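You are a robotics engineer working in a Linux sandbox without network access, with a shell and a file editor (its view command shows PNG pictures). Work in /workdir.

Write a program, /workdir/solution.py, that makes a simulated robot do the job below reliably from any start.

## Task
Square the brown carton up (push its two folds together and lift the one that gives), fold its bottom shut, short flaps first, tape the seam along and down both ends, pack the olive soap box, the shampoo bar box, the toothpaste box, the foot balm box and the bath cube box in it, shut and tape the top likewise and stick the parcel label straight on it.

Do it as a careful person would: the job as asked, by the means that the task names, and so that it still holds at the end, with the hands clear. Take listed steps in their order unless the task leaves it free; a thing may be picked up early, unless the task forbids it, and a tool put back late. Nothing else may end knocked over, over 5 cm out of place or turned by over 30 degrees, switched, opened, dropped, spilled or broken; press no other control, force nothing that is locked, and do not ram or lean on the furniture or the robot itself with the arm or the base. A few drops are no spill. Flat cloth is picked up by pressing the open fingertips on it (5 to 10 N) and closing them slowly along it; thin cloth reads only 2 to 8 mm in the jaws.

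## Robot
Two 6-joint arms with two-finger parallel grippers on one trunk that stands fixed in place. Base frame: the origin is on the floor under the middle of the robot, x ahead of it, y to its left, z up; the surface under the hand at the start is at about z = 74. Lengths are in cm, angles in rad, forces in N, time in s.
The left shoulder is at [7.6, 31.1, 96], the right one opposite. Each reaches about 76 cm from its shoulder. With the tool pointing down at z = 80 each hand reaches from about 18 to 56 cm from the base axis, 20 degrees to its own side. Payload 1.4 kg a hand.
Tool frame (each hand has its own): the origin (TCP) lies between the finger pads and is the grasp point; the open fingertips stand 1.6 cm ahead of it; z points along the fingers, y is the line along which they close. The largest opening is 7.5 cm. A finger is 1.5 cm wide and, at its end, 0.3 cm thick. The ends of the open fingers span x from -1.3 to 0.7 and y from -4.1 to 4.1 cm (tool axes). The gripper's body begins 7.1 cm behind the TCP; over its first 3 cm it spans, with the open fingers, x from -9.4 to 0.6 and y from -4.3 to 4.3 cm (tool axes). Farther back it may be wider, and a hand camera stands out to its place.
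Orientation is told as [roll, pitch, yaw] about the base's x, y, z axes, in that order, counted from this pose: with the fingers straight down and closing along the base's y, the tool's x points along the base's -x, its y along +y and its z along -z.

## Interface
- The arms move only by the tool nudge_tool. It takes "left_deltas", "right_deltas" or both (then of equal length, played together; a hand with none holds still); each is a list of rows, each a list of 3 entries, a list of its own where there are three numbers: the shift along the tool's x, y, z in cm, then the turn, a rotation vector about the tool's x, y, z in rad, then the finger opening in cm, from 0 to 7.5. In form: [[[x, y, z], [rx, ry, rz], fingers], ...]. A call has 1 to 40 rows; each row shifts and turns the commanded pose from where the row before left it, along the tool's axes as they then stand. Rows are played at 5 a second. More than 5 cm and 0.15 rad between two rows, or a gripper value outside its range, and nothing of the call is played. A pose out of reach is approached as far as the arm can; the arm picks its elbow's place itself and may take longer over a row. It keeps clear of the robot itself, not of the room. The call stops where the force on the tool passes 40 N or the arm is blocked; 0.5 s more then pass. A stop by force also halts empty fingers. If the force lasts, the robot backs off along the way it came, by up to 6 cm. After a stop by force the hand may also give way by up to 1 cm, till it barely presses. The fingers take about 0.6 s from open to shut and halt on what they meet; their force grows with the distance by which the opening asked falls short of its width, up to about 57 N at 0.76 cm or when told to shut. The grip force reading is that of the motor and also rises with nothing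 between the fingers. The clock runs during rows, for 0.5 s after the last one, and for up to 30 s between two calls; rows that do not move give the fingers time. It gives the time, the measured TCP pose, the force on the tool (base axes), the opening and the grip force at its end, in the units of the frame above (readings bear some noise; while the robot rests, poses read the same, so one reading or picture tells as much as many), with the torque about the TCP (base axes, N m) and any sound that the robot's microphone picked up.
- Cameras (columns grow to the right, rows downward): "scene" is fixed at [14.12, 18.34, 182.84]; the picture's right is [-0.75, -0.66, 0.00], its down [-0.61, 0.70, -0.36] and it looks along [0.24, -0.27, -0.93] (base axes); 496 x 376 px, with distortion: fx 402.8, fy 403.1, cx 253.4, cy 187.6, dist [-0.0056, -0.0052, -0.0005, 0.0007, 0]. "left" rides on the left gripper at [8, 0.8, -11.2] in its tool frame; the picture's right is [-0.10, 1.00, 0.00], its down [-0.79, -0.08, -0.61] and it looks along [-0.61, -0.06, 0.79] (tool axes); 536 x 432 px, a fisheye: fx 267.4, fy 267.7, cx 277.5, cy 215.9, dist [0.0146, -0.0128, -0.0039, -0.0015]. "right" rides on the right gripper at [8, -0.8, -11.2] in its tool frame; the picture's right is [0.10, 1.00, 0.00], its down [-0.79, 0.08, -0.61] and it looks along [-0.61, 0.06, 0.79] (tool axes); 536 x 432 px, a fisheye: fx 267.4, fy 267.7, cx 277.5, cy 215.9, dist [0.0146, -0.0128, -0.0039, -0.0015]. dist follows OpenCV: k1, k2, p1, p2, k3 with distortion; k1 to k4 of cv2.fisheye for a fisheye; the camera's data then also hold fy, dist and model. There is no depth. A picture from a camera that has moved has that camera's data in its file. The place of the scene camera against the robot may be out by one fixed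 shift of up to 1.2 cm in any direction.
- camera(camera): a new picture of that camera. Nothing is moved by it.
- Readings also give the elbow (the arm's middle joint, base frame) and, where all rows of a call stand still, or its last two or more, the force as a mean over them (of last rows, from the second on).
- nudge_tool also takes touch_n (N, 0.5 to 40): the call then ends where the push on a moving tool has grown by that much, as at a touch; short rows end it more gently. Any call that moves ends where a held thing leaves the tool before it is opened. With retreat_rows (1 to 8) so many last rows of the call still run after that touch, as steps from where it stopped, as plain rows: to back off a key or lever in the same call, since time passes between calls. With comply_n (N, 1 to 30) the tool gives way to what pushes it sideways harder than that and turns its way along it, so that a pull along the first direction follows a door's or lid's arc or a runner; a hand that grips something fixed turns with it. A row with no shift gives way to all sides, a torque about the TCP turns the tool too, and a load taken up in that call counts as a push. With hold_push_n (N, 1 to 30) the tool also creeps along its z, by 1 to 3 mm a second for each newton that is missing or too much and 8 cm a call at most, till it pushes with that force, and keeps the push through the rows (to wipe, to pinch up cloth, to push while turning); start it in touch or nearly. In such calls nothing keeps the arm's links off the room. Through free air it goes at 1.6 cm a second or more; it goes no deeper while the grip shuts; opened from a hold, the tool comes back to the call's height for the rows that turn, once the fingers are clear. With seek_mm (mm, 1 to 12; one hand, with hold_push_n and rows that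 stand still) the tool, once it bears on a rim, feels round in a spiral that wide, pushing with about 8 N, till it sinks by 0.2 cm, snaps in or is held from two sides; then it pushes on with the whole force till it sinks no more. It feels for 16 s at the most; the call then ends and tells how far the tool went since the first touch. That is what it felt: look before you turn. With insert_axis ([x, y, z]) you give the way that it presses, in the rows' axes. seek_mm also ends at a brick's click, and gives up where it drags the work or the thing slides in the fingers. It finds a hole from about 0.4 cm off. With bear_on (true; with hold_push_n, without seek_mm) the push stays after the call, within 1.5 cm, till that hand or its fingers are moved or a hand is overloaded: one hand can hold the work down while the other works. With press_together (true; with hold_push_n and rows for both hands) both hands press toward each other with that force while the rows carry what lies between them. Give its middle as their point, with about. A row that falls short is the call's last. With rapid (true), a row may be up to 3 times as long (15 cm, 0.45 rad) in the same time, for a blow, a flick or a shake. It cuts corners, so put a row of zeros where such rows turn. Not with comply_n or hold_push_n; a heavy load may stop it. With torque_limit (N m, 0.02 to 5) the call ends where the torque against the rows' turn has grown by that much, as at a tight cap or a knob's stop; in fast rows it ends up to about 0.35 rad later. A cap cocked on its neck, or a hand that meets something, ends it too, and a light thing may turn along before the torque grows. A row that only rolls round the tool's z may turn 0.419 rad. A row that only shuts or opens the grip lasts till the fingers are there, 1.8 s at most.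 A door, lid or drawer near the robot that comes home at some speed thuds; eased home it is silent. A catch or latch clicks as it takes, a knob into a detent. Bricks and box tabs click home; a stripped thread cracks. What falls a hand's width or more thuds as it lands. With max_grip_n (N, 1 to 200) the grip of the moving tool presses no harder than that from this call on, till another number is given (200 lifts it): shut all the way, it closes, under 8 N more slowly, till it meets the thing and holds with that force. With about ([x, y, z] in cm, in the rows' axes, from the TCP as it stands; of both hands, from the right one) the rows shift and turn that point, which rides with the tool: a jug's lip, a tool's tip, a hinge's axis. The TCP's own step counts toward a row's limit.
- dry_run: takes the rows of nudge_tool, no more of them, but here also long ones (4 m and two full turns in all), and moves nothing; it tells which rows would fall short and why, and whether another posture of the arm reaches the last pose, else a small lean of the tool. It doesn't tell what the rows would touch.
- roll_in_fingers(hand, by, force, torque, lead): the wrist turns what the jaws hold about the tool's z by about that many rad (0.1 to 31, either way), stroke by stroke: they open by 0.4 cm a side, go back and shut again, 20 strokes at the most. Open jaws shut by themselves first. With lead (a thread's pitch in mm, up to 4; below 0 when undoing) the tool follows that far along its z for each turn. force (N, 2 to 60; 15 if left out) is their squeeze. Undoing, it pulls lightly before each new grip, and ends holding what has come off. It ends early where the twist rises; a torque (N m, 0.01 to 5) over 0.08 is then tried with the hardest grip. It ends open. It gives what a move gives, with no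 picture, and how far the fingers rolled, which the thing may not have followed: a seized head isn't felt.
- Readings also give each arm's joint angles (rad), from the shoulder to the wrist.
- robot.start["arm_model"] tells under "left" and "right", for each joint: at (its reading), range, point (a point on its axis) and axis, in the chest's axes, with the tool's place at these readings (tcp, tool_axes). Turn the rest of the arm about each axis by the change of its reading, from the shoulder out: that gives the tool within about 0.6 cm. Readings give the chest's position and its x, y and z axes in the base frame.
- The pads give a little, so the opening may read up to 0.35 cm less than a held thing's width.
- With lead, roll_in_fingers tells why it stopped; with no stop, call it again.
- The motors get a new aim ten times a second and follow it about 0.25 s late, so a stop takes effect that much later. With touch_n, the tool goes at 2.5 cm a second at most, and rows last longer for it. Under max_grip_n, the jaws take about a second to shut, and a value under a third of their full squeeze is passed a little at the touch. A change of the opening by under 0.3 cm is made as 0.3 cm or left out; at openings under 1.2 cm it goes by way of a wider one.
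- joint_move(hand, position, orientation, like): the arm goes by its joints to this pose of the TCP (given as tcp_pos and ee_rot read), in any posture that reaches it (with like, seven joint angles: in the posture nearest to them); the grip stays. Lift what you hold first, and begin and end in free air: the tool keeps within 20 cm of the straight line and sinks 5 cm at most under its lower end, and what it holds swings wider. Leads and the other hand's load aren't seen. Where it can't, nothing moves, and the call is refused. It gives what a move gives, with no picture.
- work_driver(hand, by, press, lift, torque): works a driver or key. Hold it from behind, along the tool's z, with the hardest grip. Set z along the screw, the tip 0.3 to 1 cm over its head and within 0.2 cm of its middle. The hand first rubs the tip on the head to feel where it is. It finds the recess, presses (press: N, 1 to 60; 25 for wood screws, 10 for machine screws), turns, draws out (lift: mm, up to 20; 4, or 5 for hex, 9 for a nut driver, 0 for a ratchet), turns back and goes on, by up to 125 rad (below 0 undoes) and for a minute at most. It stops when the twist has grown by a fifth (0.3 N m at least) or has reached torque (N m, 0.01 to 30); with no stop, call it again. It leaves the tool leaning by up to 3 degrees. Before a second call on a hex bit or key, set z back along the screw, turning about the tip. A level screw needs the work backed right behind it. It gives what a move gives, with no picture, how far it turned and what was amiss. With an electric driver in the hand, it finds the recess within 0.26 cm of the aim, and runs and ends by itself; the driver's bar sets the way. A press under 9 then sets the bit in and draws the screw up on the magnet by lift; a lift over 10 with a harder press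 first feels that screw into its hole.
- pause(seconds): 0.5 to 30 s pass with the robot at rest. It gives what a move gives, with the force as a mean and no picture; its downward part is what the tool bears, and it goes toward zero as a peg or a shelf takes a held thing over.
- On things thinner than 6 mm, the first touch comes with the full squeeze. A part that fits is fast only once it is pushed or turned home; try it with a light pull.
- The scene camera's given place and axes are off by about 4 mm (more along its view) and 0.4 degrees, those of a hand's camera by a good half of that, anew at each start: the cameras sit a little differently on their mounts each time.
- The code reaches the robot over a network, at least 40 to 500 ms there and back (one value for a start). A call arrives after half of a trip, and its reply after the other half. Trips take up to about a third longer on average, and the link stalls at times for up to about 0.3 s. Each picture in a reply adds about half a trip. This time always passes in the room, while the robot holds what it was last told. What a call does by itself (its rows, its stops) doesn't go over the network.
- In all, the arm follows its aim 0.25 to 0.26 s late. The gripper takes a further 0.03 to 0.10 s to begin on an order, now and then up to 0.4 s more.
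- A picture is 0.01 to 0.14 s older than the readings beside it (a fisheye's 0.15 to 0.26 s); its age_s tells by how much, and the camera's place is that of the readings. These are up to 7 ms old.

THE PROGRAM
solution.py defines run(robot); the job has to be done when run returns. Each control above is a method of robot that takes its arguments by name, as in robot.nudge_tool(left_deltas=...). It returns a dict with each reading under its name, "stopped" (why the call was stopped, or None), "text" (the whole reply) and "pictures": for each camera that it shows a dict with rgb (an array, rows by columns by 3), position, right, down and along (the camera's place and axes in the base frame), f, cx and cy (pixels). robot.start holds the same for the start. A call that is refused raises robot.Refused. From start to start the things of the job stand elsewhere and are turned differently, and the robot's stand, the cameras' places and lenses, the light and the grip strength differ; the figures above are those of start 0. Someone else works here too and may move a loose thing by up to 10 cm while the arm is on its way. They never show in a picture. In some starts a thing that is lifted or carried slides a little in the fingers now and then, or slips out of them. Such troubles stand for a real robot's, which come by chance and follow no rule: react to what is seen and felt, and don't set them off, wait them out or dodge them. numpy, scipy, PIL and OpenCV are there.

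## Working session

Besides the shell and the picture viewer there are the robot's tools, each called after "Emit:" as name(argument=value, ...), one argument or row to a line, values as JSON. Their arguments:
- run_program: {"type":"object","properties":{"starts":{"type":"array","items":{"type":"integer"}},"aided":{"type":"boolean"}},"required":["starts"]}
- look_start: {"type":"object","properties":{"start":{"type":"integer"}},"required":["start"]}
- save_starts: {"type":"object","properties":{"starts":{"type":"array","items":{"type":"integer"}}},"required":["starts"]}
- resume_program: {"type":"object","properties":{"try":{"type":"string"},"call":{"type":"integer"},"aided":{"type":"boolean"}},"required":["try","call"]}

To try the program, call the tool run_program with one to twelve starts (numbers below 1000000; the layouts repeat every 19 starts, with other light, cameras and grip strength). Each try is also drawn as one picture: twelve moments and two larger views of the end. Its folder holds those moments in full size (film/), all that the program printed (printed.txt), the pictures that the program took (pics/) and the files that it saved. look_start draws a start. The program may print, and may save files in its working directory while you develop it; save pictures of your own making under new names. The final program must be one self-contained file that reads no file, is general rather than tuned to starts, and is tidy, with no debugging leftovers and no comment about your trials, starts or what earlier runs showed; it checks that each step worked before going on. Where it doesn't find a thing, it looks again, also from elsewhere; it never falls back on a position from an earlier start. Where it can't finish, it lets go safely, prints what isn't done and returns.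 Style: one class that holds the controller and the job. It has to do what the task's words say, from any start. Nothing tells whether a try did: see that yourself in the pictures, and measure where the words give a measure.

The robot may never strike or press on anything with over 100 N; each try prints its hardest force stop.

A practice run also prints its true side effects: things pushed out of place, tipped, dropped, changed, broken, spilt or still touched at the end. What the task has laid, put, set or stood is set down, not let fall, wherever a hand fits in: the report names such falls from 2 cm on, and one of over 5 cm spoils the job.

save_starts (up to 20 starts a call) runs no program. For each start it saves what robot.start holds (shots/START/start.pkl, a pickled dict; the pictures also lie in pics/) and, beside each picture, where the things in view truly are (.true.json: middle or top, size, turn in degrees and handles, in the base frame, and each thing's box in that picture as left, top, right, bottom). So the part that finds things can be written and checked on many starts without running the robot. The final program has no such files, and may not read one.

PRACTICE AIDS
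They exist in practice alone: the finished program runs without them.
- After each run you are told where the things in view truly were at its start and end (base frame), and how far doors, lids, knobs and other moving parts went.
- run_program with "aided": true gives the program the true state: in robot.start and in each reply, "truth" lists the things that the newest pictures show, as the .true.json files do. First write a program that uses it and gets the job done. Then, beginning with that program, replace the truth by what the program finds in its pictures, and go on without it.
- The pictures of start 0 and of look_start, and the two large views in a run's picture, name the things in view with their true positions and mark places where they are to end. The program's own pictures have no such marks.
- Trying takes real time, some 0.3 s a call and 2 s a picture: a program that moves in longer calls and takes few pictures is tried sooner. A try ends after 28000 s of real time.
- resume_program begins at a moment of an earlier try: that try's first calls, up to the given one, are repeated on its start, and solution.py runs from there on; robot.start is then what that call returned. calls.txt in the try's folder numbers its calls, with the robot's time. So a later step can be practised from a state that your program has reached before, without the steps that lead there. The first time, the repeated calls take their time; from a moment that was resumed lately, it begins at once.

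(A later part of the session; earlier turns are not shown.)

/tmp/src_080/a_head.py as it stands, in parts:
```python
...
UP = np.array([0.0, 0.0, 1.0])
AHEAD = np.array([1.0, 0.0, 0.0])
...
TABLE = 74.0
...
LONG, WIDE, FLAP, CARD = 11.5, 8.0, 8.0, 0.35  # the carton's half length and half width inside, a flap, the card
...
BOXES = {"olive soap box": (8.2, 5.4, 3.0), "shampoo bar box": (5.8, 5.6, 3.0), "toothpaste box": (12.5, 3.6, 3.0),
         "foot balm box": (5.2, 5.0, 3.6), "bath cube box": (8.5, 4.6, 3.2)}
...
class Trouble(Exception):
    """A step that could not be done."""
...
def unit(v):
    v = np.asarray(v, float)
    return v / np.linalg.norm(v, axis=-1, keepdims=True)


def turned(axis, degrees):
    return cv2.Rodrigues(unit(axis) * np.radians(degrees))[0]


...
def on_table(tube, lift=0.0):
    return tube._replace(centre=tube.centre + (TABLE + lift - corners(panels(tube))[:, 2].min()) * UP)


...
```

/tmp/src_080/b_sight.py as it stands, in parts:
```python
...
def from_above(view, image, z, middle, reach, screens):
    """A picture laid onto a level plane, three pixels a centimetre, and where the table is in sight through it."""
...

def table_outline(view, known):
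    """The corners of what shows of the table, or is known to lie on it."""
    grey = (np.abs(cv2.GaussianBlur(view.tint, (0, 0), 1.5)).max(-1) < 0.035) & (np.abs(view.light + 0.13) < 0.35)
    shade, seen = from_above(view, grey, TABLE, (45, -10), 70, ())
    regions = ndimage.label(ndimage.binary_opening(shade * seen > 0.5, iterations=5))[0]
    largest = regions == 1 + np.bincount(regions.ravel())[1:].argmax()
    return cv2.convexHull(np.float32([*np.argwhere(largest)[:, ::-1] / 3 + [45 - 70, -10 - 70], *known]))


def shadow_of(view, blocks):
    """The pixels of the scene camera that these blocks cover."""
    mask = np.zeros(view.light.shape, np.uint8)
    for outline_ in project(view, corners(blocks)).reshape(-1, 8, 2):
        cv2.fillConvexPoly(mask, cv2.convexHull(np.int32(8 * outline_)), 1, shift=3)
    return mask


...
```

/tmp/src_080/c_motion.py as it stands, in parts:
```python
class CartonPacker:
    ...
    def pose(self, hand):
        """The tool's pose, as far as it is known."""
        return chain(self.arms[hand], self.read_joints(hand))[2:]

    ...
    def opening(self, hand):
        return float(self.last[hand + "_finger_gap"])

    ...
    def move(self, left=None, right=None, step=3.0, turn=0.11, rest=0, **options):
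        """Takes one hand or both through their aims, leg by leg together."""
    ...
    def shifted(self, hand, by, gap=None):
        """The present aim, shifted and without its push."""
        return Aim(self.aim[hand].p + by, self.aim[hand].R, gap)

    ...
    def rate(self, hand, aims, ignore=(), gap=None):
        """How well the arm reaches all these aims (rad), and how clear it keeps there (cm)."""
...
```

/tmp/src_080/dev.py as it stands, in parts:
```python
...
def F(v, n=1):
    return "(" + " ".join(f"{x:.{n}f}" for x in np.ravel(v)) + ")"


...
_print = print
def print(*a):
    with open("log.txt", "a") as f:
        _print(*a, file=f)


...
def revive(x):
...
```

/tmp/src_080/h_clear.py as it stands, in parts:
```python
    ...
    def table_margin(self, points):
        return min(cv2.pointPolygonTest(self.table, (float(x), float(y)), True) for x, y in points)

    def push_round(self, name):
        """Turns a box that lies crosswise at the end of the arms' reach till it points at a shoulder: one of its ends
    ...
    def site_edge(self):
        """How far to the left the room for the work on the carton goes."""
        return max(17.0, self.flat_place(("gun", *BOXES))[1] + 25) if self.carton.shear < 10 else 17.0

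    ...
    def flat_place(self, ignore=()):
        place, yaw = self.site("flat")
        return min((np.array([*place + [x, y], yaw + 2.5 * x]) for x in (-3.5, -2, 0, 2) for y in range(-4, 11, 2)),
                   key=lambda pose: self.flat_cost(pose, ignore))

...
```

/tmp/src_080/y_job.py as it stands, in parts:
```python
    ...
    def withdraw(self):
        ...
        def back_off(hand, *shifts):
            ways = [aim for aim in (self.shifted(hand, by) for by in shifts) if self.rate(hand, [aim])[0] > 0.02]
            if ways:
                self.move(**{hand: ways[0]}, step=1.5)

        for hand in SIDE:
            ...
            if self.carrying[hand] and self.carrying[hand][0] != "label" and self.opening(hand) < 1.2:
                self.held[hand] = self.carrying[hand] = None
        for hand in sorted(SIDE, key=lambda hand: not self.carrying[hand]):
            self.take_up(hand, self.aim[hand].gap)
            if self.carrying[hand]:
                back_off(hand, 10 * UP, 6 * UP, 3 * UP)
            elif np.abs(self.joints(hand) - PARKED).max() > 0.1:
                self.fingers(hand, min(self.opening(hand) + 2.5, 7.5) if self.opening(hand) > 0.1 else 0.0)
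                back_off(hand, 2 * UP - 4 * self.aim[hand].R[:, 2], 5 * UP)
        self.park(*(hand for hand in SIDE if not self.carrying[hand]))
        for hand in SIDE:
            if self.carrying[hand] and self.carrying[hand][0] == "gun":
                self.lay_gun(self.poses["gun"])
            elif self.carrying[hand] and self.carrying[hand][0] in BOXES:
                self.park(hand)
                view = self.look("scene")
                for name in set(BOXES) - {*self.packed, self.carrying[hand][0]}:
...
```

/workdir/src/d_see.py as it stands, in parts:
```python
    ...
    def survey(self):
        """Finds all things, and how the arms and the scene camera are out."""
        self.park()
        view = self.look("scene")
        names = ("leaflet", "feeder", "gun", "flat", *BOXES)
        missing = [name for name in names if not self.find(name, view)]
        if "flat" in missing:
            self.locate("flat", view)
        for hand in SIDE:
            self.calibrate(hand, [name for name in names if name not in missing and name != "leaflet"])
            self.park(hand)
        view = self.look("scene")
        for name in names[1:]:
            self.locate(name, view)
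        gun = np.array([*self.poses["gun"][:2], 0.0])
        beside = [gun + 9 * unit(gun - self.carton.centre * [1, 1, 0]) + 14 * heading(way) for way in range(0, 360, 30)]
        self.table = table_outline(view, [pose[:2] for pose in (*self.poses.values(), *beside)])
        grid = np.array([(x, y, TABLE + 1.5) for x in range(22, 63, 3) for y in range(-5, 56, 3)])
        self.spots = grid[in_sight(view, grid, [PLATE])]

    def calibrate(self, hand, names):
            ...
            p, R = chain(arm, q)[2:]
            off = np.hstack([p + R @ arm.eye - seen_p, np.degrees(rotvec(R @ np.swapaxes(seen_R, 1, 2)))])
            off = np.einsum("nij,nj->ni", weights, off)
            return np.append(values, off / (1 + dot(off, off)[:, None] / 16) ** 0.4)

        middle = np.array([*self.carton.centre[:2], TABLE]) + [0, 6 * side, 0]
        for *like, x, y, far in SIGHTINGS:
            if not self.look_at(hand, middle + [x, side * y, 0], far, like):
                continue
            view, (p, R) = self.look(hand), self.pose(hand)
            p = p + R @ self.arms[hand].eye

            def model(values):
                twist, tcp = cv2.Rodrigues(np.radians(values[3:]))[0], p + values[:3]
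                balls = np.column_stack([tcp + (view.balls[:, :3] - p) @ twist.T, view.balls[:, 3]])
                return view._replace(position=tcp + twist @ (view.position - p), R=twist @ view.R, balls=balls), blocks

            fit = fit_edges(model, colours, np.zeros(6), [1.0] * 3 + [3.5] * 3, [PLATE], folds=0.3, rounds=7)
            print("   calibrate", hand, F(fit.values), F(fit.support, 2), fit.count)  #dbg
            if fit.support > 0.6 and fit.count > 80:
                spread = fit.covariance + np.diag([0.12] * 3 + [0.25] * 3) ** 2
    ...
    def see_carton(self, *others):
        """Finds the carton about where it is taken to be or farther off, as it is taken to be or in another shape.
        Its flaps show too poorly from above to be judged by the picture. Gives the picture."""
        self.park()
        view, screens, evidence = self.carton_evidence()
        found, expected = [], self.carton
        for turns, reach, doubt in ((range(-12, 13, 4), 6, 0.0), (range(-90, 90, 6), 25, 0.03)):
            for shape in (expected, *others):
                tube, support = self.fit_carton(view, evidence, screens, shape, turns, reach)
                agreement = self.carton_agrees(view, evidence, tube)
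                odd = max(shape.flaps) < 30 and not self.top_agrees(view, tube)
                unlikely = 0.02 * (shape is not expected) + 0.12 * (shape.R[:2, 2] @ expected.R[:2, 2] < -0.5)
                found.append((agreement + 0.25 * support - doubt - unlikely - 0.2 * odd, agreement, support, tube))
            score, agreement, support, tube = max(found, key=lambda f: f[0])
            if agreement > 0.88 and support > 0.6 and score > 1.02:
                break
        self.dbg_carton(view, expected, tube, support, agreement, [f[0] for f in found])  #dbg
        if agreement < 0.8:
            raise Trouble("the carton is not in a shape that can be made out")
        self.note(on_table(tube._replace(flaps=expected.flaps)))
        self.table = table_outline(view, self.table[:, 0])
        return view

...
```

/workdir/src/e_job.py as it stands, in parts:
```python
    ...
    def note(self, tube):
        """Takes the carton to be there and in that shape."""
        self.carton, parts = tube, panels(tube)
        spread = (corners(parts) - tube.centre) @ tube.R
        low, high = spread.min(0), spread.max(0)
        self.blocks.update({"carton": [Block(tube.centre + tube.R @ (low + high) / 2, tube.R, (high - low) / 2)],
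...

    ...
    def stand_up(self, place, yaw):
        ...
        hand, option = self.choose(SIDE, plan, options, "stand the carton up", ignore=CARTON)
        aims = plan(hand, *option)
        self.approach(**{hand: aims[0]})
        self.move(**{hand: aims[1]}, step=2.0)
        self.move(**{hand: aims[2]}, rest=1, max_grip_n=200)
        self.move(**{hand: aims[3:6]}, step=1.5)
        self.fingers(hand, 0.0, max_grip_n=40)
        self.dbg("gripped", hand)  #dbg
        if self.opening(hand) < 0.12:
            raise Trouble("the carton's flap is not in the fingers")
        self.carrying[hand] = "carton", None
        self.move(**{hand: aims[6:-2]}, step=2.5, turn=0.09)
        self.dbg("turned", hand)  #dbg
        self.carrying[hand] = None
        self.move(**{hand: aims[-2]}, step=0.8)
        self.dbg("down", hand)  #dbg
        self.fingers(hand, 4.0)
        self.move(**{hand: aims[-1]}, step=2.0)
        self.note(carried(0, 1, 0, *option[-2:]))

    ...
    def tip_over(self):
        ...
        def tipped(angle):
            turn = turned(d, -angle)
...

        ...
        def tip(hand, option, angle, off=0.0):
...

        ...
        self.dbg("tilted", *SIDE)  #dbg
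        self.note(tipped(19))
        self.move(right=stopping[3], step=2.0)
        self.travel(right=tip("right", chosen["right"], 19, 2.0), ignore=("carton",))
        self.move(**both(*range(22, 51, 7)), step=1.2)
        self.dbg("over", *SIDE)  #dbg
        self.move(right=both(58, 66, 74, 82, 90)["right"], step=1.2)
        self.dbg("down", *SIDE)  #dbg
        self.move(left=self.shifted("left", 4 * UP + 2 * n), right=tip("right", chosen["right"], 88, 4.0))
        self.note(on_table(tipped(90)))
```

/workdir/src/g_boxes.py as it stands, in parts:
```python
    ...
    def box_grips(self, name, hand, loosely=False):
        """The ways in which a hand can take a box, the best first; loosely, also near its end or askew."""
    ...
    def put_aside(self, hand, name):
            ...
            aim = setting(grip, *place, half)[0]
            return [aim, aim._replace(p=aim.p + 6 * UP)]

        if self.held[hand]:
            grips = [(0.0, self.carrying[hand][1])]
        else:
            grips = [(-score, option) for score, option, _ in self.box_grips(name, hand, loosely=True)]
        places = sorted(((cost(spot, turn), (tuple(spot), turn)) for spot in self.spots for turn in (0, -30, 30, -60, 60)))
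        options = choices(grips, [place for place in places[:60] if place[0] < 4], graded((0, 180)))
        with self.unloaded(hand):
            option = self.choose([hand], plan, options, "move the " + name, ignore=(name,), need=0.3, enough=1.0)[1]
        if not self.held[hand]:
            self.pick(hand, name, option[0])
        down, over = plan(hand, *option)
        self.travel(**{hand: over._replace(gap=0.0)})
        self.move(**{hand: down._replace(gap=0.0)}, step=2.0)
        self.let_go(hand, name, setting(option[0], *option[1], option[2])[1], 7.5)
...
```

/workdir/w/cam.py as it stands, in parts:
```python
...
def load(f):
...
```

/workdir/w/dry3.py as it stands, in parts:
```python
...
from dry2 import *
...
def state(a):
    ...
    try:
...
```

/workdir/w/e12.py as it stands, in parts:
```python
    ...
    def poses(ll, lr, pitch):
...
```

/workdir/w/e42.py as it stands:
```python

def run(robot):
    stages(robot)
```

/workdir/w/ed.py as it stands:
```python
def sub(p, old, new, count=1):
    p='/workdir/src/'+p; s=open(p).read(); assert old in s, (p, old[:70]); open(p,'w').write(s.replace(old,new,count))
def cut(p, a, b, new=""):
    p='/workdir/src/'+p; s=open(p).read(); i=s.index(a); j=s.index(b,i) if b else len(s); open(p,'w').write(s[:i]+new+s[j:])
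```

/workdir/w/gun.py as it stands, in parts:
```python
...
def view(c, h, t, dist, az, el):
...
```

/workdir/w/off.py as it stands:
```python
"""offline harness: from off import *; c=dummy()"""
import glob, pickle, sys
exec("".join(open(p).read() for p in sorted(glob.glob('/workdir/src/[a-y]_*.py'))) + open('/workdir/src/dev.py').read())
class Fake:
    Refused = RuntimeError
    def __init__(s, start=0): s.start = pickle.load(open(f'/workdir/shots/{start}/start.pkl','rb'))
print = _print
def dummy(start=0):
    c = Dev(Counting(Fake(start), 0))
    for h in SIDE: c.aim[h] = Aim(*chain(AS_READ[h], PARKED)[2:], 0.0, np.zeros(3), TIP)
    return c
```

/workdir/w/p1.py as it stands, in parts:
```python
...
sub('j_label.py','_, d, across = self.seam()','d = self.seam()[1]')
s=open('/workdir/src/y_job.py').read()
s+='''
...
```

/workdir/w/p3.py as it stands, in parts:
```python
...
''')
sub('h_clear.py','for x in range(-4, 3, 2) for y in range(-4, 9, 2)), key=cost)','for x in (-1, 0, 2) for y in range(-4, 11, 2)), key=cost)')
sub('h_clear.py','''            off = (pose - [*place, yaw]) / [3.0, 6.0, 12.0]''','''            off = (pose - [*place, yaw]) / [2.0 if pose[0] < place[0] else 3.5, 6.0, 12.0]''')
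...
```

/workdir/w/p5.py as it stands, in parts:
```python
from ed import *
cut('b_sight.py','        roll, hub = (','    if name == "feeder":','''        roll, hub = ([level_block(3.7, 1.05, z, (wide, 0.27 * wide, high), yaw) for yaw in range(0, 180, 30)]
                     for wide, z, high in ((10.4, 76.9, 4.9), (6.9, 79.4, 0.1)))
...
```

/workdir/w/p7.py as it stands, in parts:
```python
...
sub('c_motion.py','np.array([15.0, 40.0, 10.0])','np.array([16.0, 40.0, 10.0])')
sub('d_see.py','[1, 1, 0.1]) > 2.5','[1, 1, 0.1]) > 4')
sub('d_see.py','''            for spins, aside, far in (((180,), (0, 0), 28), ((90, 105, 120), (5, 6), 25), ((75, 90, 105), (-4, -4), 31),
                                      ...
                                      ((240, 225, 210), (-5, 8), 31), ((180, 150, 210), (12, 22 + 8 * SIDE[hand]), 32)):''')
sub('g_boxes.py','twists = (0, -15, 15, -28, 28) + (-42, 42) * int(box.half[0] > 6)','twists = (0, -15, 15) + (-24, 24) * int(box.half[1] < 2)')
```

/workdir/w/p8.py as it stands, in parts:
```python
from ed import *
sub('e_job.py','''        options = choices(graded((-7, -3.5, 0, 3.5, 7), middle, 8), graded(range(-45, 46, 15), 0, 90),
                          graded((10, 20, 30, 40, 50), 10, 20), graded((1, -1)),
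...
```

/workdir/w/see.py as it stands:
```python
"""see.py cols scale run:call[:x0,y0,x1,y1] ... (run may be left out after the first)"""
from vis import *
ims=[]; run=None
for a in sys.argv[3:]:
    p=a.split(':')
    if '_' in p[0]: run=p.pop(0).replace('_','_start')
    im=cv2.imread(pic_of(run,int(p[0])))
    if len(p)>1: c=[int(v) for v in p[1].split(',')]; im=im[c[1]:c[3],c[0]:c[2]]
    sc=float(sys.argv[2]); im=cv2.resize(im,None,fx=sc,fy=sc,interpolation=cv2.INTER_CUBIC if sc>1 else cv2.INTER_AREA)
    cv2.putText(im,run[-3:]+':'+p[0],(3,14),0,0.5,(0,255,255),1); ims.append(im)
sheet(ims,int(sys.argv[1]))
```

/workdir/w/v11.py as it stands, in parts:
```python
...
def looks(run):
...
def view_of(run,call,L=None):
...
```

```bash
cd /workdir; grep -n "==\|TROUBLE" runs/080_start236/log.txt | cut -c1-200 | head -30; cat w/dry2.py | cut -c1-200
```

```text
42:== survey call 49 t=116
79:== room call 104 t=252
116:== open call 143 t=357
147:!! TROUBLE fold1 174 a long flap does not go down | None | fold_down < shut_long_flaps < fold_shut < attempt
186:== fold1 call 207 t=507
237:== tape1 call 269 t=645
259:!! TROUBLE turn 286 the carton's flap is not in the fingers | None | stand_up < turn_over < attempt
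276:!! TROUBLE turn 296 the carton's flap is not in the fingers | None | stand_up < turn_over < attempt
293:!! TROUBLE turn 306 the carton's flap is not in the fingers | None | stand_up < turn_over < attempt
310:!! TROUBLE turn 316 the carton's flap is not in the fingers | None | stand_up < turn_over < attempt
327:!! TROUBLE turn 326 the carton's flap is not in the fingers | None | stand_up < turn_over < attempt
"""planning check with a perfect robot and no pictures: dry2.py layouts 'stage,stage' [-v]"""
from vis import *
from s12 import truth
import time
V='-v' in sys.argv
import off; _print=off._print
if not V: off.print=lambda *a: None
class Perfect:
    Refused=RuntimeError
    def __init__(s,N): s.start=pickle.load(open(f'/workdir/shots/{N}/start.pkl','rb')); s.t=0
    def reply(s):
        c=s.c; d=dict(c.last,stopped=None,text="heard: rip snap",truth=None,time_s=s.t)
        for h in SIDE:
            p,R=chain(AS_READ[h],c.joints(h))[2:]; d[h+"_tcp_pos"]=p; d[h+"_ee_rot"]=Rotation.from_matrix(R@TOOL_DOWN.T).as_euler("xyz"); d[h+"_finger_gap"]=c.aim[h].gap or (c.w if h==c.wh and c.w els
        return d
    def nudge_tool(s,**k): s.t+=0.8+0.2*len(k.get("left_deltas") or k.get("right_deltas")); return s.reply()
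    def pause(s,seconds): s.t+=seconds; return s.reply()
class Dry(Dev):
    w,wh=0,None
    def look(s,cam): return s.view
    def refine(s,name,*a,**k): return s.find(name)
    def find(s,name,*a,**k):
        if name not in s.blocks and name!="flat": s.set_pose(name,s.poses[name])
        return True
    def see_carton(s,*a,**k): s.park(); return s.view
    def approach(s,**k): s.travel(**k)
    def contents(s): s.park(); s.k=getattr(s,'k',0)+1; return np.full((30,40,3),s.k)
    def label_shows(s): s.park(); return 'label' in s.poses
    def lay_label(s): super().lay_label(); s.set_pose('label',[*(s.seam()[0]+3.5*s.carton.R[:,1])[:2],bearing(s.carton.R[:,0])])
    def take_label(s): s.w=0; super().take_label()
    def let_go(s,*a): s.w=0; super().let_go(*a)
    def taped(s): s.dbg_inspect(); return True
    def dbg_trouble(s,e): raise e
    def dbg_pictures(s): pass
    def pack_all(s):
        for n in PLACES: s.pack_box(n)
    def dbg_label(s,w): pass
    def dbg_packed(s): pass
    def dbg_inspect(s): s.acts.append("see"+"".join(h[0] for h in SIDE if any(s.look_at(h, s.seam()[0] + 12 * SIDE[h]*s.seam()[1] - 4 * UP, far, face=SIDE[h]*s.seam()[1]) for far in (24,20,28)) and no
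    def warn(s,t):
        k=t.split(" ",2)[2]
        if k not in s.__dict__.setdefault("warned",[]) and not ("box" in k and "put_aside" in k) and not ("feeder" in k and "fetch_label" in k): s.warned.append(k); s.acts.append("["+t[0]+t[t.index(" 
    def pick(s,hand,name,grip): s.wh=hand; s.w=s.box_grip(s.blocks[name][0],*grip)[1]; s.acts.append(hand[0]+":"+name[:4]); super().pick(hand,name,grip)
    def take_gun(s,*a): s.wh,s.w="right",2.2; super().take_gun(*a)
    def lay_gun(s,pose,*a): s.acts.append("gun"+F(s.poses["gun"],0)+F(pose,0)); super().lay_gun(pose,*a); s.w=0
    def slide_flat(s,place,yaw): s.acts.append("flat"+F(place,0)); super().slide_flat(place,yaw)
    def push_round(s,name):
        b=s.blocks[name][0]; p0=s.poses[name]; super().push_round(name); h=[h for h in SIDE if h in s.moved][0]
        P=[a.p+a.R@TIP for a in s.moved[h]]; turn=2*wrapped(bearing(P[3]-P[2])-bearing(P[2]-P[1]))
        c=P[3]+turned(UP,turn)@(b.centre-P[1]); s.set_pose(name,[*c[:2],p0[2]+turn]); s.acts.append(f"push{h[0]}{name[:4]}{turn:.0f}")
    def move(s,**k):
        if k.get("step")==1.2: s.moved=k
        return super().move(**k)
    def roll(s,*steps,**k):
        a,z=super().roll(*steps,**k)
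        return (a,z-3) if len(steps)==1 and len(steps[0])==5 and steps[0][4]==7 and a>12.5 else (a,z)
LEAF={0:(78,-10,-2),1:(64.7,-5.7,-4),2:(76,6.4,0),3:(67.7,.6,-1),4:(75,-1,2),5:(75.6,-3.7,1),6:(73.8,0,-1),7:(65.3,2.4,-2),8:(64.6,-3.5,-1),9:(69.7,1,1),10:(80,-7.7,0),11:(66.7,9,5),12:(65,0,-6),13:(7
GUNS={0:(50,-56,-4),1:(36,-44,22),2:(47,-39,10),3:(36,-48.5,22),4:(49,-54,16),5:(48,-47,16),9:(47,-49,12),11:(43,-39,17),12:(36,-44,12),15:(3.9,-55.5,-54),17:(47.6,-48.2,0)}
def world(N):
    r=Perfect(N); c=Dry(Counting(r,0)); r.c=c; c.acts=[]; T=truth(N); c.robot.truth=list(T.values())
    p=r.start['pictures']['scene']; c.view=v=developed(p,balls_at({}))
    for name in ("feeder","gun","flat",*BOXES):
        t=c.true_of(name)
        if name=="gun" and N in GUNS: t=GUNS[N]
        if name=="flat" and t is None: t={11:(36,0,-90),16:(51,0,-79)}[N]
        if t is None: t={"gun":(LEAF[N][0]-28,-47,10),"feeder":(28,-57,-50) if N==15 else (60,-38,0)}.get(name,(36,40,0)); _print("   (no truth for",name,")")
        c.set_pose(name,t)
    c.robot.truth=None
    c.set_pose("leaflet",LEAF[N]); c.calibrate=lambda h,names:None; c.survey()
    c.table=np.float32([(np.array([*LEAF[N][:2],0])+turned(UP,LEAF[N][2])@[x,y,0])[:2] for x,y in ((-50,-75),(25,-75),(25,60),(-50,60))])[:,None]
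    return c
ALL="make_room();open_carton();fold_shut();tape_shut();turn_over();pack_all();fold_shut();tape_shut();return_gun();stick_label()"
if __name__=="__main__":
  for N in eval(sys.argv[1]):
    t0=time.time(); c=world(N)
    try:
        for st in (ALL if sys.argv[2]=="all" else sys.argv[2]).split(";"): eval("c."+st)
        res="ok"
    except Trouble as e: res="TROUBLE "+st+" "+str(e)+" | "+" < ".join(f.name for f in traceback.extract_tb(e.__traceback__)[::-1][:4])
    _print(N,res,*c.acts,f"t={c.last['time_s']:.0f} calls={c.robot.n} cpu={time.time()-t0:.0f}",flush=True)
```

```bash
cd /workdir; cat > /tmp/p.py <<'EOF'
from ed import *
sub("e_job.py", """        if self.opening(hand) < 0.12:
            raise Trouble("the carton's flap is not in the fingers")
""", """        if self.opening(hand) < 0.12:
            if start.shut and self.tries:
                self.note(start._replace(centre=start.centre + FLAP * axis, R=turned(start.R[:, 0], 180) @ start.R))
            raise Trouble("the carton's flap is not in the fingers")
""")
sub("e_job.py", """        self.move(left=self.shifted("left", 4 * UP + 2 * n), right=tip("right", chosen["right"], 88, 4.0))
        self.note(on_table(tipped(90)))
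""", """        self.note(on_table(tipped(90)))
        self.move(left=self.shifted("left", 4 * UP + 2 * n), right=self.shifted("right", 3 * UP - 1.5 * n))
""")
sub("y_job.py", """            ways = [aim for aim in (self.shifted(hand, by) for by in shifts) if self.rate(hand, [aim])[0] > 0.02]
            if ways:
                self.move(**{hand: ways[0]}, step=1.5)
""", """            for by in shifts:
                with contextlib.suppress(Trouble):
                    return self.move(**{hand: self.shifted(hand, by)}, step=1.5)
""")
sub("y_job.py", "2 * UP - 4 * self.aim[hand].R[:, 2], 5 * UP)", "2 * UP - 4 * self.aim[hand].R[:, 2], 5 * UP, 4 * UP + 3 * AHEAD)")
EOF
cd w; PYTHONPATH=.:$PYTHONPATH python3 /tmp/p.py; cd ..; python3 build.py w/e42.py; cd w; python3 dry3.py 080_246:survey "make_room()" -v | cut -c1-220; grep -v "find\[" ../runs/080_start246/log.txt | sed -n 25,60p | cut -c1-200
```

```text
   choose move the toothpaste box [(-1.24, 'left', ((2, 10, -4.0, 0), ((40.0, 31.0, 75.5), 0), 0))]
       l: e=(-0.0 0.0 -0.0) f=(0.0 -0.0 -0.0) g=3.6 
   laid[57] toothpa (40 31 2) at (40.0 31.0 1.7)
   choose move the olive soap box [(-3.38, 'left', ((2, 20, -2.99, 15), ((55.0, 31.0, 75.5), 60), 180))]
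       l: e=(-0.0 0.0 0.0) f=(0.0 -0.0 -0.0) g=5.4 
   laid[65] olive s (55 31 -119) at (55.0 31.0 -118.8)
   choose move the bath cube box [(-3.80, 'left', ((0, -20, 0, 0), ((49.0, 37.0, 75.5), 0), 180))]
       l: e=(0.0 -0.0 0.0) f=(-0.0 -0.0 0.0) g=4.6 
   laid[73] bath cu (49 37 -171) at (49.0 37.0 -170.8)
   choose move the shampoo bar box [(-3.99, 'left', ((1, -20, 0, 0), ((40.0, 40.0, 75.5), -30), 180))]
       l: e=(0.0 0.0 0.0) f=(-0.0 -0.0 0.0) g=5.8 
   laid[81] shampoo (40 40 76) at (40.0 40.0 76.4)
   choose move the foot balm box [(0.32, 'right', ((0, -20, 0, 0), ((28.0, 4.0, 75.5), 0), 0))]
       r: e=(-0.0 -0.0 0.0) f=(0.0 0.0 -0.0) g=5.0 
   laid[90] foot ba (28 4 -50) at (28.0 4.0 -49.8)
   pair slide the flat carton -0.33 {'left': (12, 180, 20, 0), 'right': (12, 180, 0, 0)} ['(0.31 0.40)', '(0.66 1.15)']
       l: e=(0.0 -0.0 -0.0) f=(-0.0 0.0 -7.0) g=2.0 r: e=(0.0 0.0 -0.0) f=(-0.0 -0.0 -7.0) g=2.0 
       l: e=(-0.0 0.0 -0.0) f=(0.6 2.1 -7.0) g=2.0 r: e=(-0.0 -0.0 0.0) f=(0.6 2.1 -7.0) g=2.0 
080_246:survey TROUBLE make_room() there is no way to move the foot balm box | choose < put_aside < fetch < clear_site l:toot [l 0.4 robot in move] l:oliv l:bath l:sham r:foot [r -1.9 foot balm box in move] [r -1.2 foot 
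== survey call 49 t=115
   cpu 30
   choose move the toothpaste box [(-1.24, 'left', ((2, 10, -4.0, 0), ((40.0, 31.0, 75.5), 0), 0))]
  T53 picked toothpaste box wall=2  ([29.0, -17.0, 74.2], -90.0, 0) 
       l: e=(-0.1 0.1 0.1) f=(-0.0 -0.0 -0.2) g=3.54 
   !! near left 0.1 robot in pick<put_aside<fetch
   laid[58] toothpa (40 31 2) err (-1.7 1.3 -0.3)
   choose move the olive soap box [(-3.38, 'left', ((2, 20, -2.99, 15), ((55.0, 31.0, 75.5), 60), 180))]
   !! near left 0.2 robot in pick<put_aside<fetch
   !! near left 0.2 robot in fingers<pick<put_aside
  T62 picked olive soap box wall=2  ([29.0, -17.0, 74.2], -90.0, 0) 
       l: e=(0.1 0.0 -0.0) f=(-0.2 -0.3 -0.2) g=5.94 
   !! near left 0.4 robot in pick<put_aside<fetch
!! TROUBLE room 63 the olive soap box has slipped out of the fingers | stopped in row 5 (left hand): the held thing left the tool; the commanded pose is now the measured one | play < play < move < pic
Trouble: the olive soap box has slipped out of the fingers.
   choose move the olive soap box [(-2.62, 'left', ((2, 20, 0, 0), ((58.0, 31.0, 75.5), 60), 180))]
  T72 picked olive soap box wall=2  ([29.0, -17.0, 74.2], -90.0, 0) 
       l: e=(0.0 0.0 0.1) f=(-0.3 -0.5 -0.9) g=5.4 
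   laid[77] olive s (58 31 -119) err (-1.4 1.6 0.1)
   choose move the bath cube box [(-2.72, 'left', ((0, -20, 0, 0), ((49.0, 37.0, 75.5), -30), 180))]
  T81 picked bath cube box wall=2  ([29.0, -17.0, 74.2], -90.0, 0) 
       l: e=(0.0 -0.1 0.1) f=(-0.1 0.1 -0.2) g=4.51 
   laid[86] bath cu (49 37 159) err (-1.3 1.5 1.2)
   choose move the shampoo bar box [(-3.73, 'left', ((1, -20, 0, 0), ((40.0, 40.0, 75.5), -30), 180))]
  T90 picked shampoo bar box wall=2  ([29.0, -17.0, 74.2], -90.0, 0) 
       l: e=(0.0 -0.1 0.3) f=(0.3 -0.1 -1.1) g=5.48 
   laid[95] shampoo (40 40 76) err (-1.5 1.1 0.4)
   choose move the foot balm box [(0.32, 'right', ((0, -20, 0, 0), ((28.0, 4.0, 75.5), 0), 0))]
   !! near right -1.9 foot balm box in fingers<pick<put_aside
  T100 picked foot balm box wall=2  ([29.0, -17.0, 74.2], -90.0, 0) 
       r: e=(0.0 0.0 0.1) f=(0.1 0.1 -0.4) g=4.89 
   laid[105] foot ba (28 4 -50) err (-0.9 0.8 0.2)
   !! near right -1.2 foot balm box in push_round<fetch<clear_site
   pair slide the flat carton -0.33 {'left': (12, 180, 20, 0), 'right': (12, 180, 0, 0)} ['(0.31 0.40)', '(0.66 1.15)']
   !! near left 0.4 robot in travel<approach<slide_flat
      still (1.00 0.00)
```

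```bash
cd /workdir/w; cat > /tmp/t.py <<'EOF'
from dry3 import *
c=state("080_246:survey")
for x in range(61,21,-3):
    _print(x, "".join("o" if any(np.allclose(s[:2],(x,y)) for s in c.spots) else "." for y in range(55,-6,-3)), "".join(str(int(np.clip(c.table_margin([(x,y)])/2,0,9))) for y in range(55,-6,-3)))
_print(c.site_edge(), c.flat_place(("gun",*BOXES)), c.poses)
EOF
PYTHONPATH=.:$PYTHONPATH python3 /tmp/t.py; python3 see.py 1 1.5 080_246:49
```

```text
Traceback (most recent call last):
  File "/tmp/t.py", line 4, in <module>
    _print(x, "".join("o" if any(np.allclose(s[:2],(x,y)) for s in c.spots) else "." for y in range(55,-6,-3)), "".join(str(int(np.clip(c.table_margin([(x,y)])/2,0,9))) for y in range(55,-6,-3)))
    ^^^^^^
NameError: name '_print' is not defined. Did you mean: 'print'?
```

```bash
cd /workdir/w; sed -i 's/^from dry3 import \*/from dry3 import *\nfrom off import _print/' /tmp/t.py; PYTHONPATH=.:$PYTHONPATH python3 /tmp/t.py
```

```text
61 ......ooooooooooooooo 000000124578999999999
58 .....oooooooooooooooo 000000234679999999999
55 .....oooooooooooooooo 000001245789999999999
52 ....ooooooooooooooooo 000002346799999999999
49 ....ooooooooooooooooo 000012457899999999999
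46 ...oooooooooooooooooo 000013467999999999999
43 ...oooooooooooooooooo 000013467899999999999
40 ..ooooooooooooooooooo 000013456789999999999
37 ...oooooooooooooooooo 000012345677888899999
34 ....ooooooooooooooooo 000001234456677777777
31 .....oooooooooooooooo 000000112345555566666
28 .......oooooooooooooo 000000001233344444444
25 ........ooooooooooooo 000000000122222233333
22 .........oooooooooooo 000000000000011111111
24.0 [  41.     -1.   -109.75] {'leaflet': array([ 6.02681617e+01, -1.20602105e+01,  2.29003848e-02]), 'feeder': array([ 50.51818431, -44.2948605 ,   0.59741199]), 'gun': array([ 31.43217688, -58.20023502,  10.39456384]), 'flat': array([ 28.48352104, -24.45061276, -89.31162843]), 'olive soap box': array([19.01801651,  8.68742735, 23.15961031]), 'shampoo bar box': array([48.18323423, 12.33483833, 36.60029639]), 'toothpaste box': array([21.48793305, 17.82030714, 14.45753734]), 'foot balm box': array([ 51.60561136,  -8.37561618, 144.31355467]), 'bath cube box': array([37.29289319,  1.08335667, 54.65494827])}
```

View /workdir/w/m.png

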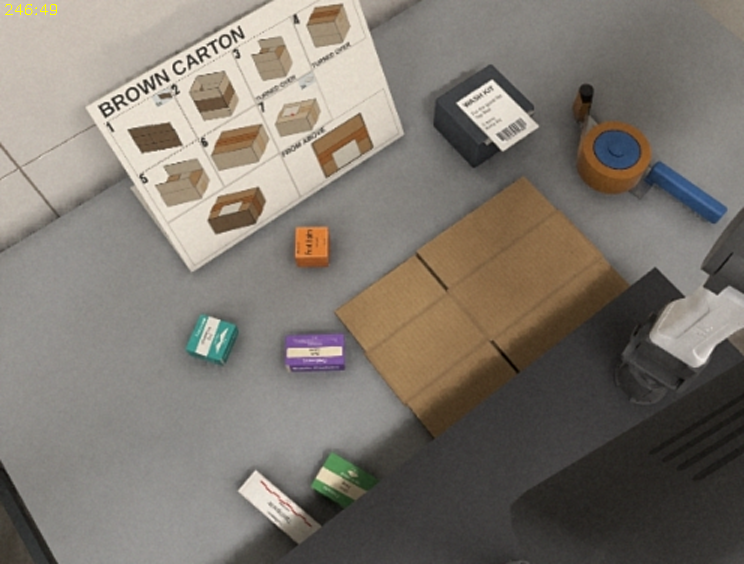

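```bash
cd /workdir; cat > /tmp/p.py <<'EOF'
from ed import *
cut("b_sight.py", "def table_outline(", "def shadow_of(", '''def table_outline(view, known, yaw):
    """The corners of what shows of the table, or is known to lie on it; of a rectangle round that, if its yaw is known."""
    grey = (np.abs(cv2.GaussianBlur(view.tint, (0, 0), 1.5)).max(-1) < 0.035) & (np.abs(view.light + 0.13) < 0.35)
    shade, seen = from_above(view, grey, TABLE, (45, -10), 70, ())
    regions = ndimage.label(ndimage.binary_opening(shade * seen > 0.5, iterations=5))[0]
    largest = regions == 1 + np.bincount(regions.ravel())[1:].argmax()
    points = np.array([*np.argwhere(largest)[:, ::-1] / 3 + [45 - 70, -10 - 70], *known])
    if yaw is not None:
        axes = turned(UP, yaw)[:2, :2]
        points = np.array(list(itertools.product(*zip((points @ axes).min(0), (points @ axes).max(0))))) @ axes.T
    return cv2.convexHull(np.float32(points))


''')
cut("d_see.py", """        gun = np.array([*self.poses["gun"][:2], 0.0])""", """        grid = np.array(""", """        self.table = table_outline(view, [pose[:2] for pose in self.poses.values()], self.poses.get("leaflet", [None])[-1])
""")
sub("d_see.py", """        self.table = table_outline(view, self.table[:, 0])
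""", "")
sub("g_boxes.py", "if place[0] < 4]", "if place[0] < 8]")
sub("h_clear.py", """                    continue
            self.push_round(name)
""", """                    continue
            elif self.box_grips(name, "left"):
                break
            self.push_round(name)
""")
EOF
cd w; PYTHONPATH=.:$PYTHONPATH python3 /tmp/p.py; cd ..; python3 build.py w/e42.py; cat w/v11.py | head -30; cat w/vis.py | head -40; ls shots | wc -l; ls shots | tr '\n' ' '
```

```text
"""v11.py name run:call ... draws the thing as believed after that look"""
from vis import *
def looks(run):
    out={}
    with open(f'/workdir/runs/{run}/looks.pkl','rb') as f:
        while True:
            try: L=revive(pickle.load(f)); out[L[0]]=L
            except EOFError: return out
def view_of(run,call,L=None):
    L=(L or looks(run))[call]; p=pic(pic_of(run,call)); v=developed(p,L[2].balls)
    return p,L[2]._replace(tint=v.tint,light=v.light),L
def ctl(L):
    c=dummy(); c.blocks=dict(L[7]); c.poses=dict(L[8]); c.robot.truth=L[6]; c.robot.n=L[0]; return c
if __name__=="__main__":
  ims=[]
  for a in sys.argv[2:]:
    run,call=a.split(':'); run=run.replace('_','_start'); p,v,L=view_of(run,int(call)); c=ctl(L)
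    name=sys.argv[1]; ok=c.find(name,v,c.poses.get(name,(48,-48))[:2],14)
    im=canvas(p)
    t=c.poses.get(name,c.true_of(name))
    if t is not None:
        cols,bl=zip(*((co,b) for co,bs in looks_of(name) for b in bs)); draw(im,v,moved(bl,*t),cols,screens=c.screens(name))
    ims.append(im)
  sheet(ims,3)
from off import *
import json, os, time
def pic(f):
    c=json.load(open(f[:-4]+'.json')); c['rgb']=cv2.imread(f)[...,::-1]; return c
def mount(hand,N):
    st=pickle.load(open(f'/workdir/shots/{N}/start.pkl','rb')); p=st['pictures'][hand]
    R=Rotation.from_euler("xyz",st[hand+"_ee_rot"]).as_matrix()@TOOL_DOWN
    return R.T@(np.array(p['position'])-st[hand+'_tcp_pos']), R.T@np.column_stack([p[k] for k in ('right','down','along')])
def tool_of(p,hand,N=0):
    t,M=mount(hand,N); u,_,v=np.linalg.svd(np.column_stack([p[k] for k in ('right','down','along')])@M.T); R=u@v
    return np.array(p['position'])-R@t,R
def balls_at(poses, cam=None, gap=7.5):
    out=[]
    for h in SIDE:
        q=inverse_kinematics(AS_READ[h],*poses[h])[0] if h in poses else PARKED
        tool=hand_balls(gap)
        if h==cam: tool=tool[tool[:,0]<1]
        cen,rad=arm_balls(AS_READ[h],q,tool); out.append(np.column_stack([cen,rad+(0.25 if h==cam else 1.5)]))
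    return np.vstack(out)
def draw(im,view,blocks,colours=None,col=(0,255,255),screens=(),k=1):
    o,p,a,rim=visible_edges(view,blocks,colours or ['x']*len(blocks),screens)
    for (x,y),r in zip(project(view,placed(blocks,o,p)),rim):
        cv2.circle(im,(int(((x+.5)*k-.5)*16),int(((y+.5)*k-.5)*16)),14,col if r else (255,128,0),-1,cv2.LINE_AA,4)
def canvas(p,k=1): return cv2.resize(np.ascontiguousarray(p['rgb'][...,::-1]),None,fx=k,fy=k,interpolation=cv2.INTER_CUBIC)
def sheet(ims,cols,out='/workdir/w/m.png'):
    H=max(i.shape[0] for i in ims);W=max(i.shape[1] for i in ims)
    ims=[np.pad(i,((0,H-i.shape[0]),(0,W-i.shape[1]),(0,0))) for i in ims]
    while len(ims)%cols: ims.append(ims[0]*0)
    cv2.imwrite(out,np.vstack([np.hstack(ims[r:r+cols]) for r in range(0,len(ims),cols)]))
def flat_tube(f):
    u=heading(f['yaw']); return on_table(Tube(np.array(f["centre"])+8*u,np.column_stack([u,UP,np.cross(u,UP)]),2.0,False,(0,0,0,0)))
def pic_of(run,call):
    """file of the picture taken at this call (run like '073_start190' or '73:190')"""
    d=glob.glob(f'/workdir/runs/{run}')[0]
    cams=[int(l.split()[0]) for l in open(d+'/calls.txt') if l.split()[-1]=='camera']
    files=sorted(glob.glob(d+'/pics/*.png'),key=lambda f:int(os.path.basename(f).split('_')[0]))
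    files=[f for f in files if not os.path.basename(f).startswith('000')]
    return dict(zip(cams[::-1],files[::-1]))[call]
19
0 1 10 11 12 13 14 15 16 17 18 2 3 4 5 6 7 8 9 
```

```bash
cd /workdir/w; cat > /tmp/t.py <<'EOF'
from v11 import *
from off import _print
for d in sorted(glob.glob('/workdir/runs/07[57]_start*')+glob.glob('/workdir/runs/080_start*')):
    run=os.path.basename(d)
    try: n,name,st,last=pickle.load(open(d+'/state_survey.pkl','rb'))
    except Exception: continue
    st=revive(st); L=looks(run); call=max(k for k in L if k<=n and L[k][1]=='scene')
    p,v,_=view_of(run,call,L); P=st['poses']
    if 'leaflet' not in P: _print(run,'no leaflet'); continue
    t=table_outline(v,[x[:2] for x in P.values()],P['leaflet'][2])[:,0]
    loc=(t-P['leaflet'][:2])@turned(UP,P['leaflet'][2])[:2,:2]
    _print(run,int(run.split('start')[1])%19,F(P['leaflet']),F(loc.min(0),0),F(loc.max(0),0),F(v.position,0))
EOF
PYTHONPATH=.:$PYTHONPATH python3 /tmp/t.py
```

```text
075_start190 0 (76.1 -8.0 0.3) (-51 -54) (24 60) (28 -66 156)
075_start191 1 (63.8 -5.5 -2.8) (-51 -40) (26 62) (18 14 186)
075_start193 no leaflet
075_start199 9 (69.9 1.7 0.7) (-41 -56) (27 58) (15 -71 145)
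075_start200 10 (80.8 -7.8 -0.8) (-52 -73) (25 60) (31 19 189)
075_start207 17 (76.4 -2.2 0.3) (-50 -61) (23 58) (29 -35 175)
077_start209 0 (77.5 -9.3 -1.7) (-53 -72) (25 60) (15 23 177)
077_start211 2 (75.5 7.0 -0.3) (-51 -82) (24 53) (17 23 183)
077_start214 5 (76.8 -3.5 0.3) (-51 -76) (23 54) (31 27 181)
077_start215 6 (74.4 0.9 -0.1) (-49 -50) (24 55) (24 -24 181)
077_start217 8 (64.0 -3.4 -0.8) (-48 -65) (25 59) (15 -20 184)
077_start218 9 (70.7 1.5 -0.1) (-45 -53) (29 58) (22 -55 163)
077_start219 10 (82.5 -8.0 -1.0) (-52 -71) (25 59) (34 -2 188)
077_start222 13 (76.5 0.7 -3.3) (-53 -71) (29 58) (9 -8 180)
077_start223 14 (64.1 -5.3 2.6) (-51 -65) (28 63) (16 11 189)
077_start225 16 (80.6 8.4 1.8) (-51 -71) (28 52) (31 19 186)
077_start226 17 (76.0 -3.6 -0.6) (-51 -77) (22 58) (16 33 182)
077_start227 18 (60.0 -12.5 -1.4) (-49 -62) (24 59) (14 -11 187)
080_start229 1 (64.7 -5.6 -1.7) (-48 -65) (28 62) (-1 -21 179)
080_start230 2 (76.0 6.5 -1.5) (-51 -83) (24 54) (13 48 210)
080_start231 3 (67.4 2.2 -0.8) (-51 -82) (35 58) (21 -9 187)
080_start232 4 (73.5 -1.2 3.5) (-53 -76) (27 53) (28 17 179)
080_start233 5 (77.0 -3.2 -0.3) (-52 -70) (22 55) (30 -11 187)
080_start235 7 (65.0 2.6 -0.0) (-50 -60) (23 57) (19 -32 175)
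080_start236 8 (63.3 -2.9 -0.7) (-48 -75) (27 60) (15 -13 185)
080_start238 10 (80.2 -8.5 -1.0) (-51 -68) (22 58) (35 -16 182)
080_start239 11 (67.3 8.5 2.7) (-46 -55) (27 53) (21 12 185)
080_start240 12 (67.2 -1.3 -2.3) (-50 -61) (26 57) (5 13 182)
080_start242 no leaflet
080_start246 18 (60.3 -12.1 0.0) (-45 -68) (25 58) (4 14 183)
```

Emit:
save_starts(
  starts=[300,301,302,303,304,305,306,307,308,309,310,311,312,313,314,315,316,317,318,319],
)

```text
shots/300: start.pkl, pics/000_scene.true.json, pics/000_right.true.json, pics/000_left.true.json
shots/301: start.pkl, pics/000_scene.true.json, pics/000_right.true.json, pics/000_left.true.json
shots/302: start.pkl, pics/000_scene.true.json, pics/000_right.true.json, pics/000_left.true.json
shots/303: start.pkl, pics/000_scene.true.json, pics/000_right.true.json, pics/000_left.true.json
shots/304: start.pkl, pics/000_scene.true.json, pics/000_right.true.json, pics/000_left.true.json
shots/305: start.pkl, pics/000_scene.true.json, pics/000_right.true.json, pics/000_left.true.json
shots/306: start.pkl, pics/000_scene.true.json, pics/000_right.true.json, pics/000_left.true.json
shots/307: start.pkl, pics/000_scene.true.json, pics/000_right.true.json, pics/000_left.true.json
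shots/308: start.pkl, pics/000_scene.true.json, pics/000_right.true.json, pics/000_left.true.json
shots/309: start.pkl, pics/000_scene.true.json, pics/000_right.true.json, pics/000_left.true.json
shots/310: start.pkl, pics/000_scene.true.json, pics/000_right.true.json, pics/000_left.true.json
shots/311: start.pkl, pics/000_scene.true.json, pics/000_right.true.json, pics/000_left.true.json
shots/312: start.pkl, pics/000_scene.true.json, pics/000_right.true.json, pics/000_left.true.json
shots/313: start.pkl, pics/000_scene.true.json, pics/000_right.true.json, pics/000_left.true.json
shots/314: start.pkl, pics/000_scene.true.json, pics/000_right.true.json, pics/000_left.true.json
shots/315: start.pkl, pics/000_scene.true.json, pics/000_right.true.json, pics/000_left.true.json
shots/316: start.pkl, pics/000_scene.true.json, pics/000_right.true.json, pics/000_left.true.json
shots/317: start.pkl, pics/000_scene.true.json, pics/000_right.true.json, pics/000_left.true.json
shots/318: start.pkl, pics/000_scene.true.json, pics/000_right.true.json, pics/000_left.true.json
shots/319: start.pkl, pics/000_scene.true.json, pics/000_right.true.json, pics/000_left.true.json
```

```bash
cd /workdir; cat > /tmp/p.py <<'EOF'
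from ed import *
cut("b_sight.py", "    if yaw is not None:\n        axes = turned", "def shadow_of(", '''    if yaw is not None:
        axes = min((turned(UP, yaw + more)[:2, :2] for more in range(-4, 5)), key=lambda R: np.ptp(points @ R, axis=0).prod())
        points = np.array(list(itertools.product(*zip((points @ axes).min(0), (points @ axes).max(0))))) @ axes.T
    return cv2.convexHull(np.float32(points))


''')
sub("d_see.py", """        self.table = table_outline(view, [pose[:2] for pose in self.poses.values()], self.poses.get("leaflet", [None])[-1])
""", """        beyond = self.poses["gun"][:2] + 22 * unit(self.poses["gun"][:2] - self.poses["flat"][:2])
        self.table = table_outline(view, [pose[:2] for pose in (*self.poses.values(), beyond)],
                                   self.poses.get("leaflet", [None])[-1])
""")
EOF
cd w; PYTHONPATH=.:$PYTHONPATH python3 /tmp/p.py; cd ..; python3 build.py w/e42.py; cd w; sed -i "s/t=table_outline(v,\[x\[:2\] for x in P.values()\]/t=table_outline(v,[x[:2] for x in P.values()]+[P['gun'][:2]+22*unit(P['gun'][:2]-P['flat'][:2])]/" /tmp/t.py; PYTHONPATH=.:$PYTHONPATH python3 /tmp/t.py | awk '{print $1,$2,$5,$6,$7,$8,$9}' | paste - - ; python3 - <<'EOF'
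import pickle, numpy as np
for N in range(300,320):
    p=pickle.load(open(f'/workdir/shots/{N}/start.pkl','rb'))['pictures']['scene']
    print(N,N%19,np.round(p['position']),np.round(p['along'],2))
EOF
```

```text
075_start190 0 0.3) (-51 -68) (24 60)	075_start191 1 -2.8) (-52 -63) (32 63)
075_start193 no     	075_start199 9 0.7) (-41 -71) (27 58)
075_start200 10 -0.8) (-52 -73) (27 60)	075_start207 17 0.3) (-52 -69) (24 59)
077_start209 0 -1.7) (-54 -72) (28 61)	077_start211 2 -0.3) (-51 -82) (24 53)
077_start214 5 0.3) (-51 -76) (23 54)	077_start215 6 -0.1) (-49 -72) (24 55)
077_start217 8 -0.8) (-49 -67) (30 63)	077_start218 9 -0.1) (-45 -73) (29 58)
077_start219 10 -1.0) (-53 -71) (29 60)	077_start222 13 -3.3) (-54 -77) (30 58)
077_start223 14 2.6) (-51 -66) (28 65)	077_start225 16 1.8) (-53 -81) (28 53)
077_start226 17 -0.6) (-51 -77) (22 58)	077_start227 18 -1.4) (-53 -69) (25 59)
080_start229 1 -1.7) (-49 -66) (32 64)	080_start230 2 -1.5) (-52 -83) (25 54)
080_start231 3 -0.8) (-52 -83) (36 58)	080_start232 4 3.5) (-54 -81) (29 54)
080_start233 5 -0.3) (-52 -70) (22 55)	080_start235 7 -0.0) (-51 -69) (30 61)
080_start236 8 -0.7) (-49 -76) (27 60)	080_start238 10 -1.0) (-52 -69) (23 59)
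080_start239 11 2.7) (-48 -71) (28 53)	080_start240 12 -2.3) (-51 -67) (29 58)
080_start242 no     	080_start246 18 0.0) (-47 -71) (27 60)
300 15 [ 31.  25. 216.] [ 0.05 -0.25 -0.97]
301 16 [ 22.  16. 185.] [ 0.24 -0.01 -0.97]
302 17 [ 12.  50. 168.] [ 0.27 -0.43 -0.86]
303 18 [  2.  16. 182.] [ 0.33 -0.25 -0.91]
304 0 [ -6. -13. 213.] [ 0.39  0.05 -0.92]
305 1 [  7. -15. 185.] [ 0.26  0.13 -0.96]
306 2 [ 34. -23. 176.] [ 0.11  0.31 -0.95]
307 3 [ 19.  11. 187.] [ 0.12 -0.   -0.99]
308 4 [ 24.  27. 186.] [ 0.12 -0.24 -0.96]
309 5 [ 27. -83. 148.] [ 0.25  0.73 -0.64]
310 6 [ 19. -25. 183.] [ 0.27  0.23 -0.94]
311 7 [-38. 166. 224.] [ 0.32 -0.71 -0.63]
312 8 [ 11.   9. 183.] [ 0.28 -0.13 -0.95]
313 9 [ 17.  31. 182.] [ 0.25 -0.26 -0.93]
314 10 [ 21.  24. 182.] [ 0.27 -0.26 -0.93]
315 11 [ 19.  34. 179.] [ 0.25 -0.22 -0.94]
316 12 [ -2. -21. 213.] [ 0.31  0.16 -0.94]
317 13 [ 24.  19. 182.] [ 0.22 -0.19 -0.96]
318 14 [ 14.   2. 189.] [ 0.18  0.06 -0.98]
319 15 [ 27.  20. 217.] [ 0.09 -0.2  -0.98]
```

```bash
cd /workdir; cat > /tmp/p.py <<'EOF'
from ed import *
sub("b_sight.py", """        axes = min((turned(UP, yaw + more)[:2, :2] for more in range(-4, 5)), key=lambda R: np.ptp(points @ R, axis=0).prod())
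""", """        axes = turned(UP, yaw)[:2, :2]
""")
EOF
cd w; PYTHONPATH=.:$PYTHONPATH python3 /tmp/p.py; cd ..; python3 build.py w/e42.py
```

```text
(no output)
```

Emit:
save_starts(
  starts=[320,321,322,323,324,325,326,327,328,329,330,331,332,333,334,335,336,337,338,339],
)

```text
shots/320: start.pkl, pics/000_scene.true.json, pics/000_right.true.json, pics/000_left.true.json
shots/321: start.pkl, pics/000_scene.true.json, pics/000_right.true.json, pics/000_left.true.json
shots/322: start.pkl, pics/000_scene.true.json, pics/000_right.true.json, pics/000_left.true.json
shots/323: start.pkl, pics/000_scene.true.json, pics/000_right.true.json, pics/000_left.true.json
shots/324: start.pkl, pics/000_scene.true.json, pics/000_right.true.json, pics/000_left.true.json
shots/325: start.pkl, pics/000_scene.true.json, pics/000_right.true.json, pics/000_left.true.json
shots/326: start.pkl, pics/000_scene.true.json, pics/000_right.true.json, pics/000_left.true.json
shots/327: start.pkl, pics/000_scene.true.json, pics/000_right.true.json, pics/000_left.true.json
shots/328: start.pkl, pics/000_scene.true.json, pics/000_right.true.json, pics/000_left.true.json
shots/329: start.pkl, pics/000_scene.true.json, pics/000_right.true.json, pics/000_left.true.json
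shots/330: start.pkl, pics/000_scene.true.json, pics/000_right.true.json, pics/000_left.true.json
shots/331: start.pkl, pics/000_scene.true.json, pics/000_right.true.json, pics/000_left.true.json
shots/332: start.pkl, pics/000_scene.true.json, pics/000_right.true.json, pics/000_left.true.json
shots/333: start.pkl, pics/000_scene.true.json, pics/000_right.true.json, pics/000_left.true.json
shots/334: start.pkl, pics/000_scene.true.json, pics/000_right.true.json, pics/000_left.true.json
shots/335: start.pkl, pics/000_scene.true.json, pics/000_right.true.json, pics/000_left.true.json
shots/336: start.pkl, pics/000_scene.true.json, pics/000_right.true.json, pics/000_left.true.json
shots/337: start.pkl, pics/000_scene.true.json, pics/000_right.true.json, pics/000_left.true.json
shots/338: start.pkl, pics/000_scene.true.json, pics/000_right.true.json, pics/000_left.true.json
shots/339: start.pkl, pics/000_scene.true.json, pics/000_right.true.json, pics/000_left.true.json
```

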